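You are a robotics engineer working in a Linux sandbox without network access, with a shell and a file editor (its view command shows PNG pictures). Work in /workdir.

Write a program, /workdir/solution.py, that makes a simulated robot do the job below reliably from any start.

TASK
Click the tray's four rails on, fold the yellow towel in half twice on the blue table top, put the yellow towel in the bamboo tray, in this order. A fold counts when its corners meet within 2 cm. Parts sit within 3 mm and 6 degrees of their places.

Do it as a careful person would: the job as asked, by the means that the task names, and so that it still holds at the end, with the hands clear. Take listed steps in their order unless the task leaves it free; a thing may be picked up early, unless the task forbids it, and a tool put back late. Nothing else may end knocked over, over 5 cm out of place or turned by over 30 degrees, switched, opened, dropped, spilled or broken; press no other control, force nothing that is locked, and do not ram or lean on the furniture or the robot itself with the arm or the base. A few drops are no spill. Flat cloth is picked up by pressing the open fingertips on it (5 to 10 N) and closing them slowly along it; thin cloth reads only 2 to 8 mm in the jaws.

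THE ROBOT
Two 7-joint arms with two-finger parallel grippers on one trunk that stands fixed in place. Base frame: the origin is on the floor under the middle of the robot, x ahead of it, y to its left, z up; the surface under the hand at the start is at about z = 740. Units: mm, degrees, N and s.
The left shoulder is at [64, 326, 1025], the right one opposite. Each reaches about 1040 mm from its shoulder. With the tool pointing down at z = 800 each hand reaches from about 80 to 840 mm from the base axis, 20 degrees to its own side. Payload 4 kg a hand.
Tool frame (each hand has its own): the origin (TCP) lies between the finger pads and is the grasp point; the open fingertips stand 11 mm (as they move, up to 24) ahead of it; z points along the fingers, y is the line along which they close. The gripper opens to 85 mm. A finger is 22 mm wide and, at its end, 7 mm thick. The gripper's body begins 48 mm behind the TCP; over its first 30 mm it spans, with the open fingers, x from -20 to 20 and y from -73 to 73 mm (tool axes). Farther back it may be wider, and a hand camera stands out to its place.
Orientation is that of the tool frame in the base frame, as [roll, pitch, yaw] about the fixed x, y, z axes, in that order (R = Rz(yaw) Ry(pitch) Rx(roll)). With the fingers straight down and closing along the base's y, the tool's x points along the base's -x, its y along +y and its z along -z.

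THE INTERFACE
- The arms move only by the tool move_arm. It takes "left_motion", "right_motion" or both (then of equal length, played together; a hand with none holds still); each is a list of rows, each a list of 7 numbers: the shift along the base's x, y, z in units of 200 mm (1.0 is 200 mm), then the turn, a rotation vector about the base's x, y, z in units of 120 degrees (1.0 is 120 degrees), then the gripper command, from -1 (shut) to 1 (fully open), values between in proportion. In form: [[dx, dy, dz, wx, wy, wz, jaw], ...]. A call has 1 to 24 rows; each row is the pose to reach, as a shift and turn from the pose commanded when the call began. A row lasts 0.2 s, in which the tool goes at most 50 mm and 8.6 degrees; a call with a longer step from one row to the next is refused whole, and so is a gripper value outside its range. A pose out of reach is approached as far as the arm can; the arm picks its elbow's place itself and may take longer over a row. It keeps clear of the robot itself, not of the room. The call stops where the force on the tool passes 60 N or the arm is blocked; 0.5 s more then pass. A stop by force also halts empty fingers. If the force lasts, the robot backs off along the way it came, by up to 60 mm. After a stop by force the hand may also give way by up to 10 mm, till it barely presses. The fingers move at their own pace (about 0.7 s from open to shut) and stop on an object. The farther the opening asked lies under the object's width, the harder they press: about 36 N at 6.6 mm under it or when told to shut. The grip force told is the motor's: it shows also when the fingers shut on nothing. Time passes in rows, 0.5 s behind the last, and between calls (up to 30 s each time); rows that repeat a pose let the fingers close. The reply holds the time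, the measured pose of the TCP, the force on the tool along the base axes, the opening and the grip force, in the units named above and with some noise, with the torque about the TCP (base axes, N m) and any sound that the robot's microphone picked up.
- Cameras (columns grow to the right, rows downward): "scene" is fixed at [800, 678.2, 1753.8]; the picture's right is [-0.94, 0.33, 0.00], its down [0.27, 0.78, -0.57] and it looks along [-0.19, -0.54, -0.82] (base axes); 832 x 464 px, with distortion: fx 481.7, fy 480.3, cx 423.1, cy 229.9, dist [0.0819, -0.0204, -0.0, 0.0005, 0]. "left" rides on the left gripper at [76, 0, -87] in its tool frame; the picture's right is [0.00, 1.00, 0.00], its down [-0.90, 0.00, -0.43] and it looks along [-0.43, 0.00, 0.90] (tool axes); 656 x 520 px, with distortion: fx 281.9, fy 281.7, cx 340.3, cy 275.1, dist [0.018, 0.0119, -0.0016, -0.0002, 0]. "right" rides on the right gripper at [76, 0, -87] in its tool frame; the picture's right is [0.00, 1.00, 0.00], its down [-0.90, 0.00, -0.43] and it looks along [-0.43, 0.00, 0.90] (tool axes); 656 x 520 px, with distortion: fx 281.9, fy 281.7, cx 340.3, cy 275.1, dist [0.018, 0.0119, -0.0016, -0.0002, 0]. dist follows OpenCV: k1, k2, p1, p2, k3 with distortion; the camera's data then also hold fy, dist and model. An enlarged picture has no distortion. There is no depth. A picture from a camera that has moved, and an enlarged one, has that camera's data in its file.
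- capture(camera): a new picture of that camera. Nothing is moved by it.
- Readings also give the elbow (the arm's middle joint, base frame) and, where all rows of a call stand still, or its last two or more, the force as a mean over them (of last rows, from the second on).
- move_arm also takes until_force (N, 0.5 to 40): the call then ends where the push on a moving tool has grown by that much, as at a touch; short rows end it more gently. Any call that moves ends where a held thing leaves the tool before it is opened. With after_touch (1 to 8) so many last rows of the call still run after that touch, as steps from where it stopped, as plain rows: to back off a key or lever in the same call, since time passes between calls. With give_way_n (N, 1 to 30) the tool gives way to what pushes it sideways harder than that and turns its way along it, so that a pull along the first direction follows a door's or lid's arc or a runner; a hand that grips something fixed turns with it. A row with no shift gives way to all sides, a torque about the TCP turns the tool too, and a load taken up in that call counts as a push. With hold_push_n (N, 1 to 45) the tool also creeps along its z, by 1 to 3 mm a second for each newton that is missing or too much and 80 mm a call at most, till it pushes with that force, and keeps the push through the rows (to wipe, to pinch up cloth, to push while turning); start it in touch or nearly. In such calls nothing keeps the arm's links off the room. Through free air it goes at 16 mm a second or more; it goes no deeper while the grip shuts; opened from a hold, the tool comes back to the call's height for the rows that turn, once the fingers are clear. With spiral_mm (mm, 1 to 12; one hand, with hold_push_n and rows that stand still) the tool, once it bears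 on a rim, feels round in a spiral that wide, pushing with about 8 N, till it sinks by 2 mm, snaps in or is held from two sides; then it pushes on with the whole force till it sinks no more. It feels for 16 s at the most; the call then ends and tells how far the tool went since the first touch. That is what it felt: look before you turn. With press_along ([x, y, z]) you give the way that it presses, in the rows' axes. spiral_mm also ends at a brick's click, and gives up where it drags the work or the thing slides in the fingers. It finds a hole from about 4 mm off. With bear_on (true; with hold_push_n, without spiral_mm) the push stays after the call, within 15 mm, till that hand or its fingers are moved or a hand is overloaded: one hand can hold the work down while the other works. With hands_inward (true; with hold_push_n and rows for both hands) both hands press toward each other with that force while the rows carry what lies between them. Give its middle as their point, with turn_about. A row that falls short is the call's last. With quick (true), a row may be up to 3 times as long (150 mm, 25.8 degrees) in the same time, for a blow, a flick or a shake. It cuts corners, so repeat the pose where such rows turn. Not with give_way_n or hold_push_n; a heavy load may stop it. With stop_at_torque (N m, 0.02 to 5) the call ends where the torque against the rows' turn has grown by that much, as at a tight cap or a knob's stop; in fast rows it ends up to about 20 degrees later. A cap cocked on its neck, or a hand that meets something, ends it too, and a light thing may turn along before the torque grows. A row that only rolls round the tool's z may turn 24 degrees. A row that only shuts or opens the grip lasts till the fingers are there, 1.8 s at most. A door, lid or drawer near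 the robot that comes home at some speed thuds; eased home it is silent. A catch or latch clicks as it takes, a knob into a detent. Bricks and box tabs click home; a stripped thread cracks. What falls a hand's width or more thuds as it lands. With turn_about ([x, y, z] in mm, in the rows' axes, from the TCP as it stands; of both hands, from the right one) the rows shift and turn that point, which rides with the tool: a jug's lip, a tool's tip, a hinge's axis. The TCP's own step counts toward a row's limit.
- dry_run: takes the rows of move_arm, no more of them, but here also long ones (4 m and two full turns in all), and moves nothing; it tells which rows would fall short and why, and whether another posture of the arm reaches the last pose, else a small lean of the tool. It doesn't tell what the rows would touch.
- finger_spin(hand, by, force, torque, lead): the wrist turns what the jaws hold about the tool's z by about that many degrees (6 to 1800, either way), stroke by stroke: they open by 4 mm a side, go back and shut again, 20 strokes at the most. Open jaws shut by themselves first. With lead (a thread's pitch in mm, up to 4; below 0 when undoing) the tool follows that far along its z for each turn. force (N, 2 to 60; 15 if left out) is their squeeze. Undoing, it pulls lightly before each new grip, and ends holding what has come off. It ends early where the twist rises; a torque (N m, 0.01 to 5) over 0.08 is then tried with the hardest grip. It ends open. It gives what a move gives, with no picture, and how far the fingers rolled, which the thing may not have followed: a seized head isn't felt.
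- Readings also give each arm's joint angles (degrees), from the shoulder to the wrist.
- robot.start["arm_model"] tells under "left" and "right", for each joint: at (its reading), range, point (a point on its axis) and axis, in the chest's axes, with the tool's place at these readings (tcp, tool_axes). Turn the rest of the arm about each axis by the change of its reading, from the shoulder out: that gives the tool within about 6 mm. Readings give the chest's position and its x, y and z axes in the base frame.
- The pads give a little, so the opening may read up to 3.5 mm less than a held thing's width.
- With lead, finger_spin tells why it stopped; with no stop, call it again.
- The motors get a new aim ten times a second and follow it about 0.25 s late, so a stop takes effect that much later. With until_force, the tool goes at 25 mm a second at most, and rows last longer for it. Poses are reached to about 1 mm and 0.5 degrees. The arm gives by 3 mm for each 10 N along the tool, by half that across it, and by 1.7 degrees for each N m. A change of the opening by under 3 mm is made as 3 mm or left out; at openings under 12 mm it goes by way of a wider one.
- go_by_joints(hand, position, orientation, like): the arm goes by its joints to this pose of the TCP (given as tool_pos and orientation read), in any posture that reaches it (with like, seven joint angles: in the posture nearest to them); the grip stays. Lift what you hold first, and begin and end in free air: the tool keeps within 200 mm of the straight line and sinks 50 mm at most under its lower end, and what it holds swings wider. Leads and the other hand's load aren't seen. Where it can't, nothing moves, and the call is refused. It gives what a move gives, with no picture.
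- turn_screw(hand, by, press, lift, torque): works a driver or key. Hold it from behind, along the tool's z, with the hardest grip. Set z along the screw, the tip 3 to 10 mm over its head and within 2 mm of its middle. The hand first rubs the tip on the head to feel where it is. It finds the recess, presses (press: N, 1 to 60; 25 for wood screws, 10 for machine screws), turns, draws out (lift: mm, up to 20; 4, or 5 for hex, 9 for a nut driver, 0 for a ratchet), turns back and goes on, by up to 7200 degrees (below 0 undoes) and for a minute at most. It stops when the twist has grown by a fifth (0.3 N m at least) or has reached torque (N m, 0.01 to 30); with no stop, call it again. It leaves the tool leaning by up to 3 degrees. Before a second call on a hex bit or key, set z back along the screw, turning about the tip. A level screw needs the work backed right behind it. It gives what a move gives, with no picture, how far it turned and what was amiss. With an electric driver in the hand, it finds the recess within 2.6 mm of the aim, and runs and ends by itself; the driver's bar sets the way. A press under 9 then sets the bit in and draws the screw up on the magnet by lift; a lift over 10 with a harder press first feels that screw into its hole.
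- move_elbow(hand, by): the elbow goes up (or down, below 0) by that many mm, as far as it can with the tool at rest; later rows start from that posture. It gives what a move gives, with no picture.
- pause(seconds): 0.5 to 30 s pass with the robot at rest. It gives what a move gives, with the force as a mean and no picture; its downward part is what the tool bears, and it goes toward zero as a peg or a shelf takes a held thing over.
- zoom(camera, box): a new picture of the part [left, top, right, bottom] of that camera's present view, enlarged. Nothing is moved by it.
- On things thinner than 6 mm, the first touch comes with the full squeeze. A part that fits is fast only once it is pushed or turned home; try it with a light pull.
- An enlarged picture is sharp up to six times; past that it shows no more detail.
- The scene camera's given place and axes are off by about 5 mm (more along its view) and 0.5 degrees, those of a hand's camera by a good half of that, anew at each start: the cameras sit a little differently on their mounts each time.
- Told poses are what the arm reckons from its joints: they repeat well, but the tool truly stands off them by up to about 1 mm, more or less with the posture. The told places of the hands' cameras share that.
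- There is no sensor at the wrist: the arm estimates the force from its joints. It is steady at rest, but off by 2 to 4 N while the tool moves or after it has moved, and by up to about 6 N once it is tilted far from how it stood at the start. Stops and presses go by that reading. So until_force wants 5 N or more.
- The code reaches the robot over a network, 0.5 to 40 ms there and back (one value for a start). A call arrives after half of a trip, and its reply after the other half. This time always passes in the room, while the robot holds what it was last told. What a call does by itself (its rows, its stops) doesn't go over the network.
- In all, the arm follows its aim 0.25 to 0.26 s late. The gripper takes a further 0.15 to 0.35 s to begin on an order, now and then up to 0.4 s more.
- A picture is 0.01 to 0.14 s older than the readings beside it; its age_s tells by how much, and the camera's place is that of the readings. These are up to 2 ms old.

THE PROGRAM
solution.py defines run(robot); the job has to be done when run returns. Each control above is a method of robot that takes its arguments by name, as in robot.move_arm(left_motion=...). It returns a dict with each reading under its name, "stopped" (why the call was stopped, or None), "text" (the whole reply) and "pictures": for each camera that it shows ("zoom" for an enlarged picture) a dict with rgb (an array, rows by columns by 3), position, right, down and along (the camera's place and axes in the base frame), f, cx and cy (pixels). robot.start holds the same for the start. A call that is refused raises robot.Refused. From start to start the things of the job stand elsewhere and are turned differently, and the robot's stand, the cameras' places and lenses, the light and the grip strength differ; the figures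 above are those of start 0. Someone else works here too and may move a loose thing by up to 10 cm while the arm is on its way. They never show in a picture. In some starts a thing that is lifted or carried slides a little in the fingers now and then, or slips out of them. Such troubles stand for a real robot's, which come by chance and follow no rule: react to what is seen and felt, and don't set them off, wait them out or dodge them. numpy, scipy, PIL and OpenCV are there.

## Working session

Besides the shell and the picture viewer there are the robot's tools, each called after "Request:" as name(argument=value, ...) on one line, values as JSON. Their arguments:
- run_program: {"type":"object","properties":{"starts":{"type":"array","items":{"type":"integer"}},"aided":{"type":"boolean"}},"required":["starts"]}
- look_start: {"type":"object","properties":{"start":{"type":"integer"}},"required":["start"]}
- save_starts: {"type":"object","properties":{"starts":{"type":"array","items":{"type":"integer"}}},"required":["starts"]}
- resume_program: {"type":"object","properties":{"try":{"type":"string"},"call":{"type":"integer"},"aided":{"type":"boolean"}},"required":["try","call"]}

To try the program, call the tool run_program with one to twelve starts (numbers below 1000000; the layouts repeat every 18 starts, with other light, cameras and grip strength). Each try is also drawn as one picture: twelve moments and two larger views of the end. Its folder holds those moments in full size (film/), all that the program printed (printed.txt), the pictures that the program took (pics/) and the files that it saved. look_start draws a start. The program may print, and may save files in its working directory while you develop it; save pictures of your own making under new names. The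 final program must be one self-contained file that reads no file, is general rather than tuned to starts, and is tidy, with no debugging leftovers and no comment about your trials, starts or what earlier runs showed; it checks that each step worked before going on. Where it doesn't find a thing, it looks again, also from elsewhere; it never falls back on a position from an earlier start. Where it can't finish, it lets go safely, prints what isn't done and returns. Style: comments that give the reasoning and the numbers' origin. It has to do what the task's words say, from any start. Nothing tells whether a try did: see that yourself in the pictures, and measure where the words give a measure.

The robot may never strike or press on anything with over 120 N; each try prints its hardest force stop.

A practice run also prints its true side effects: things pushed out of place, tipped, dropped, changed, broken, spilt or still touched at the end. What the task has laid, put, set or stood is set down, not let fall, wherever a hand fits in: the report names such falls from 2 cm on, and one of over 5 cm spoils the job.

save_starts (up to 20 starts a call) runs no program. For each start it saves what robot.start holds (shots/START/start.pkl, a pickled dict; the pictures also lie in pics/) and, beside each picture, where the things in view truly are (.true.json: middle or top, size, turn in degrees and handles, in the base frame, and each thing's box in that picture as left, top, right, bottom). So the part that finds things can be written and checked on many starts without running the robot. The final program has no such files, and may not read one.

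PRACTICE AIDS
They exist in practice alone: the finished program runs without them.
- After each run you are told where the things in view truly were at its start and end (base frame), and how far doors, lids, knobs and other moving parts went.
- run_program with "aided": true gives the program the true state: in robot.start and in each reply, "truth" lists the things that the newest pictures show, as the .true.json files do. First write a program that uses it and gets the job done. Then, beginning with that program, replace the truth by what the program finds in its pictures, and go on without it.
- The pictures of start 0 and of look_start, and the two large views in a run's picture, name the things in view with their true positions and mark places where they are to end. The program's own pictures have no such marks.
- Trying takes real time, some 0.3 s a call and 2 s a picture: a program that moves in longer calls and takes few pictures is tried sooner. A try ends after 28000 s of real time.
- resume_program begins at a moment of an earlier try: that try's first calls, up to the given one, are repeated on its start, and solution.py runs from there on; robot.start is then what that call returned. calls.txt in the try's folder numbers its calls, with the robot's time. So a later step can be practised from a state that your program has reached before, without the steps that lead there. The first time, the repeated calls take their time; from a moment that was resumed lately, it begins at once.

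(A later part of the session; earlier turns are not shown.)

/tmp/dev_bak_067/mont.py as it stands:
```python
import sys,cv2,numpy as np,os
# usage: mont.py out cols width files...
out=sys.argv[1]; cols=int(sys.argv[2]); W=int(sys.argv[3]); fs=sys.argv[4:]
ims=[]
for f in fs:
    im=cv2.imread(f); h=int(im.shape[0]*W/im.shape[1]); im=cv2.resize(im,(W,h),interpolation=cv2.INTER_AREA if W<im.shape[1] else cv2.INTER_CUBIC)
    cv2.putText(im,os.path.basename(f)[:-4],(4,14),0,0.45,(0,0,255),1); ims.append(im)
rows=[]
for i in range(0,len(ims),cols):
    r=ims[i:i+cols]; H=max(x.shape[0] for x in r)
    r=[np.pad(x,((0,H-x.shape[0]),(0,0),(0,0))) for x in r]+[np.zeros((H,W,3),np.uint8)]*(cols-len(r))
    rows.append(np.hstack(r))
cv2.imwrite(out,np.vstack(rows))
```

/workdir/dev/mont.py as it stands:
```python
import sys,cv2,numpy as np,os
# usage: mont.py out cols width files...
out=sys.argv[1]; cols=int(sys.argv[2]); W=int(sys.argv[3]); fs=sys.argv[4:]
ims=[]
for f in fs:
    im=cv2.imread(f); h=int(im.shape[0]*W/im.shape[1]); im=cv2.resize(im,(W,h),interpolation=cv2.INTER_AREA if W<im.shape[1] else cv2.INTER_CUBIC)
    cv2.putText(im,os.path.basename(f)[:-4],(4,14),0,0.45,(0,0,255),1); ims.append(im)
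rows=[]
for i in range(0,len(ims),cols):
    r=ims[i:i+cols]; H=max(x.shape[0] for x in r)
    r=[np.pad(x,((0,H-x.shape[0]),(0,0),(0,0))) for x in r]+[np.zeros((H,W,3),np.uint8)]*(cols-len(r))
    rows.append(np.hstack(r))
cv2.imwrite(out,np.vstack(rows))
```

```bash
cd /workdir; python3 dev/an4.py 071; python3 dev/mont.py pics/m.png 4 400 $(for s in 96 97 98 99 100 101 104 106 107 108 110 103; do ls runs/071_start$s/c*.png | tail -1; done)
```

```text
start100  10 {'z1': 48.0, 'short1': 15.0, 'zl1': -15.0}
   348s] SPREAD [451.1 309.6 450.1 313.6] [3.3 3.4 4.  4. ] 2.90
  F1 (0.90 0.00)  (-3.00 -6.00) (0.88 -1.50)  (-3.00 2.00)
     P1 ( -9  13) P2 ( 20  12) [315.6 229.1 334.8 225.4] [ 6.8 18.6 18.6  6.8] 9.27
  FOLD2  MAX 19  P2t (  8  11) P1t ( -2  16) P1b (  8   0)  [161.2 234.6 170.5 232.5] [2.7 8.5 8.5 3.5] 3.26 
  STOWED MAX 23  P2t (  9  -1) P1t ( -6  16) P1b (  5   1)  [229.9 161.8 223.6 162.9] [13.2 13.2  3.9  7.6] [ 443.9
start101  11 {'z1': 12.0, 'short1': 2.0, 'zl1': -45.0}
   302s] SPREAD [453.5 307.5 448.1 312.6] [3.8 4.3 3.4 3.8] 0.74
  F1 (0.90 0.00)  (-4.00 0.00) (0.89 2.00)  (-4.00 -1.00) (0.88 3.50)  (-2.00 -1.00)
     P1 ( 12  13) P2 ( 11   4) [320.7 230.9 322.6 212.4] [ 5.5 10.5 10.5  5.3] 0.03
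  FOLD2  MAX 20  P2t ( -1   3) P1t (-13  13) P1b ( -3   3)  [157.6 233.8 164.4 239.1] [ 6.2  6.2 13.  13. ] 9.07 
  STOWED MAX 23  P2t (  1   0) P1t (-12  17) P1b (  2   1)  [227.9 155.9 225.7 163.6] [7.  4.1 3.3 7. ] [ 438.2 -28
start103  13 {'z1': 28.0, 'short1': 6.0, 'zl1': -30.0}
  FAILED <run_path>.Stuck: the towel would not lie flat
      C,S=spread(A); log('SPREAD',S.lengths,S.faults,S.skew)
start104  14 {'z1': 48.0, 'short1': 15.0, 'zl1': -15.0}
  ! again, because stopped in row 11 (right hand): the arm was blocked (hand on the other arm)
   528s] SPREAD [446.5 314.7 452.5 314.4] [5.1 5.1 6.4 6.4] 9.37
  F1 (0.90 0.00)  (3.00 -10.0) (0.88 -6.50)  (-3.00 -3.00)
     P1 (  6  11) P2 ( 18   1) [325.4 228.1 322.5 221.8] [5.1 8.9 8.9 5.1] 12.1
  FOLD2  MAX 22  P2t (  8  20) P1t (  0  18) P1b ( -4  10)  [159.8 237.9 178.1 232. ] [ 3.9 14.3 14.3  5.9] 8.34 
  STOWED MAX 20  P2t ( 19   2) P1t ( 11  16) P1b ( 17   4)  [250.1 161.9 219.7 164. ] [23.9 23.9 14.7 18.1] [ 474.5
start106  16 {'z1': 35.0, 'short1': 9.0}
   400s] SPREAD [447.9 316.4 450.8 309.8] [7.8 7.8 3.3 3.3] 5.35
  F1 (0.90 0.00)  (-6.00 1.00) (0.89 3.50)  (-1.00 3.00)
     P1 (  2   6) P2 ( 14  10) [321.3 228.6 323.9 225.2] [ 2.6 15.4 15.4  2.6] 11.6
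  FOLD2  MAX  8  P2t (  6   5) P1t (  0   7) P1b (  0   1)  [160.6 232.3 167.3 230.7] [ 3.7 18.3 18.3  4.7] 2.59 
  STOWED MAX 19  P2t (  6  -1) P1t ( -7  12) P1b (  0   0)  [234.3 154.1 219.9 163.4] [5.9 5.9 4.1 4.5] [ 519.9 -27
start107  17 {'z1': 28.0, 'short1': 6.0, 'zl1': -30.0}
   601s] SPREAD [455.8 310.9 452.4 316.5] [4.3 4.3 5.3 3.6] 2.10
  F1 (0.90 0.00)  (2.00 2.00)
     P1 ( -3  10) P2 ( 16   9) [325.  232.4 330.1 216. ] [ 4.1 17.4 17.4  3.5] 6.38
  FOLD2  MAX 26  P2t (  7   3) P1t (-13  17) P1b ( -2   6)  [160.5 235.1 166.  246.9] [ 4.5  4.5 16.6 16.6] 12.1 
  STOWED MAX 66  P2t ( 10  -3) P1t (-35  45) P1b (-15  15)  [265.4 152.  222.2 182.8] [35.2  8.8  4.6 35.2] [ 453.8
start108  0 {'z1': 35.0, 'short1': 9.0}
   556s] SPREAD [434.5 317.3 440.6 313.3] [4.2 4.4 4.4 7.1] 3.03
  F1 (0.90 0.00)  (6.00 0.00) (0.92 -3.00)  (4.00 2.00) (0.93 -4.00)  (3.00 3.00)
     P1 ( -3   5) P2 ( 15   7) [324.2 224.5 326.2 228.5] [ 5.7 12.1 12.1  6.3] 1.17
  FOLD2  MAX 24  P2t ( 13   5) P1t ( -7  15) P1b ( -1   4)  [162.2 231.5 166.9 240.9] [10.8 10.8 12.5 12.5] 11.3 
  STOWED MAX 26  P2t ( 11   0) P1t ( -4  20) P1b (  5   2)  [230.2 160.9 221.6 164.3] [6.7 6.1 3.5 6.7] [ 474.5 -28
start110  2 {'z1': 48.0, 'short1': 15.0, 'zl1': -15.0}
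   350s] SPREAD [457.5 311.4 447.8 312.9] [7.1 7.1 6.3 5.5] 3.88
  F1 (0.90 0.00)  (-6.00 -11.0) (0.86 -2.50)  (-4.00 1.00) (0.85 0.00)  (-2.00 2.00)
     P1 (  1   9) P2 (  5  -2) [324.7 227.6 320.2 217.9] [5.5 8.  8.  3.6] 0.39
  FOLD2  MAX 14  P2t (  0  11) P1t ( -8  12) P1b ( -3   5)  [157.7 232.1 168.2 234.6] [5.4 6.6 8.3 8.3] 6.31 
  STOWED MAX 22  P2t ( -4   7) P1t ( -6  21) P1b (  0   2)  [226.7 160.5 218.5 163.2] [4.3 3.7 4.5 5.7] [ 486.5 -28
start96  6 {'z1': 48.0, 'short1': 15.0, 'zl1': -15.0}
  ! again, because stopped in row 14 (left hand): the arm was blocked (arm near the other arm)
   644s] SPREAD [453.7 316.1 446.6 314.7] [5.6 5.6 5.8 5.8] 9.74
  F1 (0.90 0.00)  (4.00 -6.00) (0.89 -5.00)  (0.00 0.00)
     P1 (-10  14) P2 ( 19  14) [325.4 231.2 332.5 219.6] [ 6.8 14.7 14.7  6.8] 7.40
  FOLD2  MAX 22  P2t (  9  13) P1t ( -7  21) P1b (  3   4)  [159.7 231.3 174.3 235.3] [3.1 8.1 8.7 8.7] 1.27 
  STOWED MAX 32  P2t ( 12   2) P1t (-12  23) P1b (  1   4)  [229.4 149.  219.9 169.5] [11.9  4.5  4.5 11.9] [ 447.6
start97  7 {'z1': 12.0, 'short1': 2.0, 'zl1': -45.0}
   450s] SPREAD [451.6 309.3 451.2 315.7] [6.1 3.6 3.8 6.1] 13.8
  F1 (0.90 0.00)  (1.00 1.00)
     P1 ( 38   2) P2 ( 18   2) [319.5 229.9 321.4 224.3] [ 3.9 13.3 13.3  5.6] 10.7
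  FOLD2  MAX 28  P2t ( -4  17) P1t ( 18  14) P1b ( -9   8)  [157.9 237.4 176.8 230.7] [ 5.1 15.2 15.2  9. ] 7.46 
  STOWED MAX 22  P2t ( -5   8) P1t ( -3  10) P1b (-18  12)  [225.4 157.  213.2 159.3] [ 7.   7.9  4.5 16.2] [ 490.6
start98  8 {'z1': 35.0, 'short1': 9.0}
   432s] SPREAD [453.7 310.9 450.6 311.4] [5.1 2.9 3.2 5.1] 9.07
  F1 (0.90 0.00)  (2.00 -6.00) (0.89 -4.00)  (-3.00 1.00)
     P1 ( -1  11) P2 ( 15  11) [325.  228.9 326.2 225.6] [ 6.2 15.8 15.8  6.2] 7.16
  FOLD2  MAX 27  P2t (  5  11) P1t ( -5  21) P1b (  0   5)  [161.8 228.7 171.4 240.7] [ 2.7  4.4 13.2 13.2] 10.2 
  STOWED MAX 54  P2t ( -1   9) P1t (-24  46) P1b (-11  15)  [257.4 159.4 217.  170.4] [29.3  6.3  7.  29.3] [ 450.6
start99  9 {'z1': 28.0, 'short1': 6.0, 'zl1': -30.0}
   542s] SPREAD [452.9 315.8 443.1 314.6] [6.6 4.7 4.4 6.6] 0.94
  F1 (0.90 0.00)  (4.00 -1.00) (0.91 -2.50)  (-3.00 -2.00)
     P1 (  3   9) P2 ( 11   8) [321.  227.1 325.3 224.6] [ 6.5 11.4 11.4  6.5] 3.80
  FOLD2  MAX 17  P2t (  3  12) P1t ( -5  14) P1b ( -3   5)  [160.1 231.1 171.  232.6] [3.7 8.3 8.3 7.9] 6.58 
  STOWED MAX 19  P2t (  7   0) P1t ( -4  14) P1b ( -1   1)  [229.2 159.7 218.8 162.6] [3.4 5.2 7.6 4.1] [ 440.4 -27
```

View /workdir/pics/m.png

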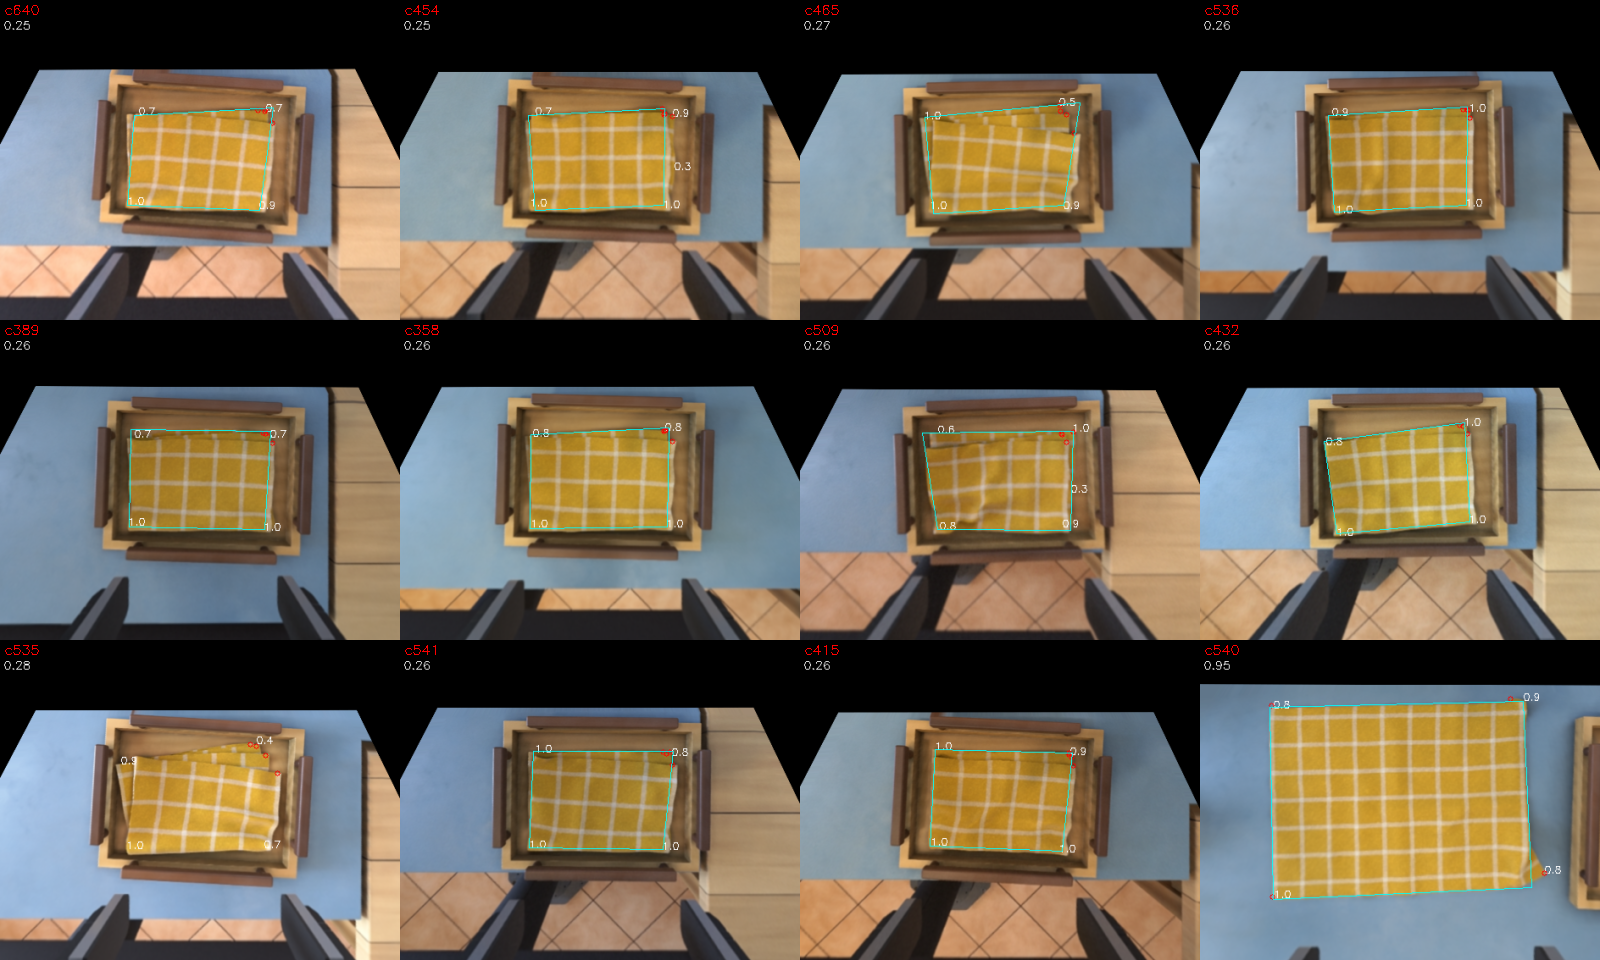

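```bash
cd /workdir; python3 dev/an5.py 071 FOLD2 STOWED 98 107 96 104 99 | cut -c1-135
```

```text
start104
  pinched  P2b-R (-25 -128  -3) P2t (  6  20   0) P1t ( -5  19   4) P1b ( -6  11   3) w 6.70 8.30  z [2. 4.] top  31
  carried  P2b-R (-26   5 -137) P2t ( 17  13  -1) P1t (  5 -11  29) P1b ( 12  -3  11) w 4.50 4.80  z [221. 219.] top  248
  carried  P2b-R (-29  -8 -137) P2t ( 27  15  -2) P1t ( 14  -5  29) P1b ( 15   1  11) w 4.50 4.80  z [226. 225.] top  254
  carried  P2b-R (-33  -7 -135) P2t ( 27  11  -3) P1t ( 15  -4  27) P1b ( 17   1   9) w 4.50 4.80  z [166. 165.] top  194
  carried  P2b-R (-34 -19 -134) P2t ( 23   4  -2) P1t ( 12   0  27) P1b ( 18   1   8) w 4.50 4.80  z [140. 140.] top  169
  carried  P2b-R (-35 -69 -113) P2t ( 21   5  -1) P1t ( 10  -1  28) P1b ( 15   3   8) w 4.50 4.80  z [123. 123.] top  152
  carried  P2b-R (-38 -105 -58) P2t ( 22   5  -6) P1t (  9  13  23) P1b ( 15   0  14) w 4.50 4.80  z [92. 92.] top  121
  carried  P2b-R (-39 -87 -18) P2t ( 18  -1  -6) P1t ( 10   5 -11) P1b ( 16   2   0) w 4.50 4.80  z [55. 55.] top  84
  carried  P2b-R (-39 -102   8) P2t ( 18   0  -6) P1t ( 10   5 -12) P1b ( 16   3  -1) w 4.50 4.80  z [28. 29.] top  58
  carried  P2b-R (-39 -123 -12) P2t ( 19   1   0) P1t ( 12  17   4) P1b ( 17   3   3) w 4.50 4.80  z [21. 21.] top  50
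  open     P2b-R (-40 -132 -11) P2t ( 19   1   0) P1t ( 12  16   4) P1b ( 17   3   3) w 33.6 33.9  z [21. 20.] top  41
  off      P2b-R (-41 -131 -92) P2t ( 19   1   0) P1t ( 12  16   4) P1b ( 17   3   3) w 33.6 33.9  z [101. 101.] top  38
start107
  pinched  P2b-R (-13 -125  -1) P2t (  6   5  -2) P1t (-23  32   4) P1b ( -2   4   2) w 8.00 4.40  z [2. 4.] top  32
  carried  P2b-R ( 13  -4 -142) P2t ( 11   6  -3) P1t (-46  -7  58) P1b (-17   1  17) w 7.60 4.00  z [221. 219.] top  251
  carried  P2b-R ( 23  -3 -140) P2t ( 12   4  -4) P1t (-53 -11  58) P1b (-20   0  16) w 7.20 4.00  z [225. 224.] top  258
  carried  P2b-R ( 20  -3 -141) P2t ( 12   7  -4) P1t (-51  -7  58) P1b (-19   1  16) w 7.20 4.00  z [165. 165.] top  197
  carried  P2b-R ( 15 -16 -140) P2t ( 14   1   0) P1t (-46   1  53) P1b (-18   3  15) w 7.20 4.00  z [140. 141.] top  172
  carried  P2b-R ( 10 -74 -118) P2t ( 12   2  -3) P1t (-44  17  47) P1b (-17  -1  16) w 7.20 4.00  z [122. 123.] top  153
  carried  P2b-R (  3 -110 -71) P2t ( 12   0  -5) P1t (-40  31  34) P1b (-15   0  20) w 7.20 4.00  z [92. 92.] top  122
  carried  P2b-R (  4 -83  -6) P2t ( 11  -1  -2) P1t (-38  10 -37) P1b (-17  -2 -10) w 7.20 4.00  z [55. 54.] top  85
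  carried  P2b-R (  4 -97  18) P2t ( 11  -2  -1) P1t (-38  11 -36) P1b (-16  -2 -10) w 7.20 4.00  z [29. 29.] top  58
  carried  P2b-R (  2 -137 -10) P2t (  9  -1   0) P1t (-37  46   0) P1b (-15  15   1) w 7.20 4.00  z [20. 21.] top  49
  open     P2b-R (  5 -151  -9) P2t (  9  -2  -1) P1t (-38  43  -1) P1b (-16  14   1) w 33.6 34.4  z [22. 21.] top  46
  off      P2b-R (  5 -151 -90) P2t ( 10  -2  -1) P1t (-38  43   0) P1b (-16  14   1) w 33.6 34.4  z [101. 102.] top  32
_start96
  pinched  P2b-R (-17 -128  -2) P2t (  7  14   0) P1t (-12  20   0) P1b (  2   4   7) w 8.00 12.8  z [2. 3.] top  33
  carried  P2b-R ( -6   8 -131) P2t ( 10  -4   2) P1t (-18  -3  33) P1b ( -4  -8  10) w 7.50 6.80  z [221. 219.] top  252
  carried  P2b-R ( -1  -6 -132) P2t (  7  -4   3) P1t (-20  -1  34) P1b ( -5  -7  11) w 7.50 6.80  z [224. 225.] top  256
  carried  P2b-R ( -1   0 -131) P2t (  7  -3   3) P1t (-20  -3  34) P1b ( -4  -9  11) w 7.50 6.80  z [166. 165.] top  198
  carried  P2b-R ( -6 -11 -132) P2t (  8  -3   3) P1t (-18   3  34) P1b ( -3  -9  12) w 7.50 6.80  z [139. 140.] top  171
  carried  P2b-R (-12 -69 -107) P2t ( 10   3   2) P1t (-19   8  27) P1b ( -1 -11  14) w 7.50 6.80  z [122. 123.] top  154
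  carried  P2b-R (-15 -110 -54) P2t ( 10   1   4) P1t (-17  24  10) P1b ( -1   1  15) w 7.50 6.80  z [93. 92.] top  124
  carried  P2b-R (-19 -90 -26) P2t ( 11   2  -6) P1t (-13  13 -20) P1b (  2   4   1) w 7.50 6.80  z [55. 55.] top  86
  carried  P2b-R (-18 -106   0) P2t ( 10   2  -6) P1t (-14  14 -20) P1b (  2   4   1) w 7.50 6.80  z [28. 29.] top  59
  carried  P2b-R (-19 -125 -11) P2t ( 12   2   0) P1t (-14  21   0) P1b (  2   3   5) w 7.50 6.80  z [21. 20.] top  52
  open     P2b-R (-16 -142 -13) P2t ( 12   3   1) P1t (-13  21   0) P1b (  1   4   6) w 34.0 33.5  z [22. 22.] top  41
  off      P2b-R (-15 -143 -92) P2t ( 12   3   0) P1t (-14  22   0) P1b (  1   4   6) w 34.0 33.5  z [101. 101.] top  35
_start98
  pinched  P2b-R (-25 -123  -1) P2t (  3  12  -1) P1t (-11  26   7) P1b ( -1   6   6) w 6.40 5.20  z [3. 3.] top  30
  carried  P2b-R ( -7  -2 -143) P2t (  4   2   4) P1t (-30 -12  65) P1b (-12  -3  21) w 3.20 4.40  z [220. 219.] top  247
  carried  P2b-R (-10  -7 -144) P2t (  0   3   4) P1t (-32 -13  65) P1b (-13  -1  23) w 3.20 4.40  z [225. 225.] top  255
  carried  P2b-R ( -9  -9 -143) P2t (  2   3   3) P1t (-32  -9  64) P1b (-13  -1  22) w 3.20 4.40  z [166. 165.] top  195
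  carried  P2b-R (-12 -19 -140) P2t (  3   7   2) P1t (-27   0  52) P1b (-11  -2  18) w 3.20 4.40  z [139. 141.] top  168
  carried  P2b-R (-12 -68 -117) P2t (  2   5   3) P1t (-27   3  56) P1b (-10  -7  20) w 3.20 4.40  z [125. 123.] top  152
  carried  P2b-R (-15 -106 -64) P2t (  2   3   2) P1t (-25  32  41) P1b ( -9  -1  27) w 3.20 4.40  z [91. 91.] top  119
  carried  P2b-R (-12 -87  -9) P2t ( -1  -2 -12) P1t (-28  19 -26) P1b (-11   1 -11) w 3.20 4.40  z [55. 55.] top  81
  carried  P2b-R (-14 -102  17) P2t ( -1  -1 -11) P1t (-25  25 -20) P1b (-11   3 -11) w 3.20 4.40  z [28. 28.] top  54
  carried  P2b-R (-14 -133  -9) P2t ( -1   9  -2) P1t (-24  47  16) P1b (-11  16   4) w 3.20 4.40  z [21. 20.] top  48
  open     P2b-R (-15 -148 -10) P2t ( -1   9  -2) P1t (-23  47  14) P1b (-11  15   5) w 33.6 34.4  z [21. 21.] top  36
  off      P2b-R (-14 -149 -91) P2t ( -1   9  -2) P1t (-23  46  14) P1b (-11  15   5) w 33.6 34.4  z [102. 102.] top  36
_start99
  pinched  P2b-R (-20 -127  -3) P2t (  3  11   0) P1t ( -6  13   6) P1b ( -3   4   5) w 4.00 12.5  z [2. 4.] top  29
  carried  P2b-R (-22  17 -124) P2t (  7  -4  -4) P1t ( -7 -28  17) P1b ( -3 -11   2) w 3.50 11.5  z [220. 220.] top  246
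  carried  P2b-R (-20  15 -124) P2t (  8  -3  -4) P1t ( -5 -29  17) P1b ( -2 -13   2) w 3.50 11.5  z [225. 224.] top  255
  carried  P2b-R (-20  13 -125) P2t (  7  -4  -4) P1t ( -5 -27  18) P1b ( -3 -11   3) w 3.50 11.5  z [166. 165.] top  196
  carried  P2b-R (-23 -11 -126) P2t (  8  -2  -2) P1t ( -4 -15  21) P1b ( -2  -9   4) w 3.50 11.5  z [140. 140.] top  168
  carried  P2b-R (-23 -69 -104) P2t (  9   2  -4) P1t ( -4  -8  24) P1b ( -1  -7   4) w 3.50 11.5  z [124. 123.] top  151
  carried  P2b-R (-24 -104 -59) P2t ( 10   3  -6) P1t ( -4   5  21) P1b ( -1  -5   6) w 3.50 11.5  z [92. 91.] top  118
  carried  P2b-R (-26 -88 -21) P2t (  8  -1  -3) P1t ( -4   3  -4) P1b (  0   1   4) w 3.50 11.5  z [55. 55.] top  81
  carried  P2b-R (-27 -102   3) P2t (  9  -2  -2) P1t ( -3   3  -4) P1b (  1   0   4) w 3.50 11.5  z [28. 28.] top  54
  carried  P2b-R (-24 -126 -11) P2t (  7   0   0) P1t ( -5  13   6) P1b ( -1   0   6) w 3.50 11.5  z [21. 20.] top  48
  open     P2b-R (-25 -135 -12) P2t (  7   0   0) P1t ( -4  14   6) P1b ( -1   1   6) w 33.6 33.6  z [21. 21.] top  43
  off      P2b-R (-24 -138 -93) P2t (  7   0   0) P1t ( -4  14   6) P1b ( -1   1   6) w 33.6 33.6  z [101. 102.] top  42
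```

```bash
cd /workdir; for s in 98 107 99; do R=runs/071_start$s; ls $R/c*.png | tail -3 | head -2; ls $R/pics/*.png | sort -t/ -k4 -n | grep -v scene | tail -8 | head -2; done > /tmp/l; python3 dev/mont.py pics/m.png 4 400 $(cat /tmp/l)
```

```text
(no output)
```

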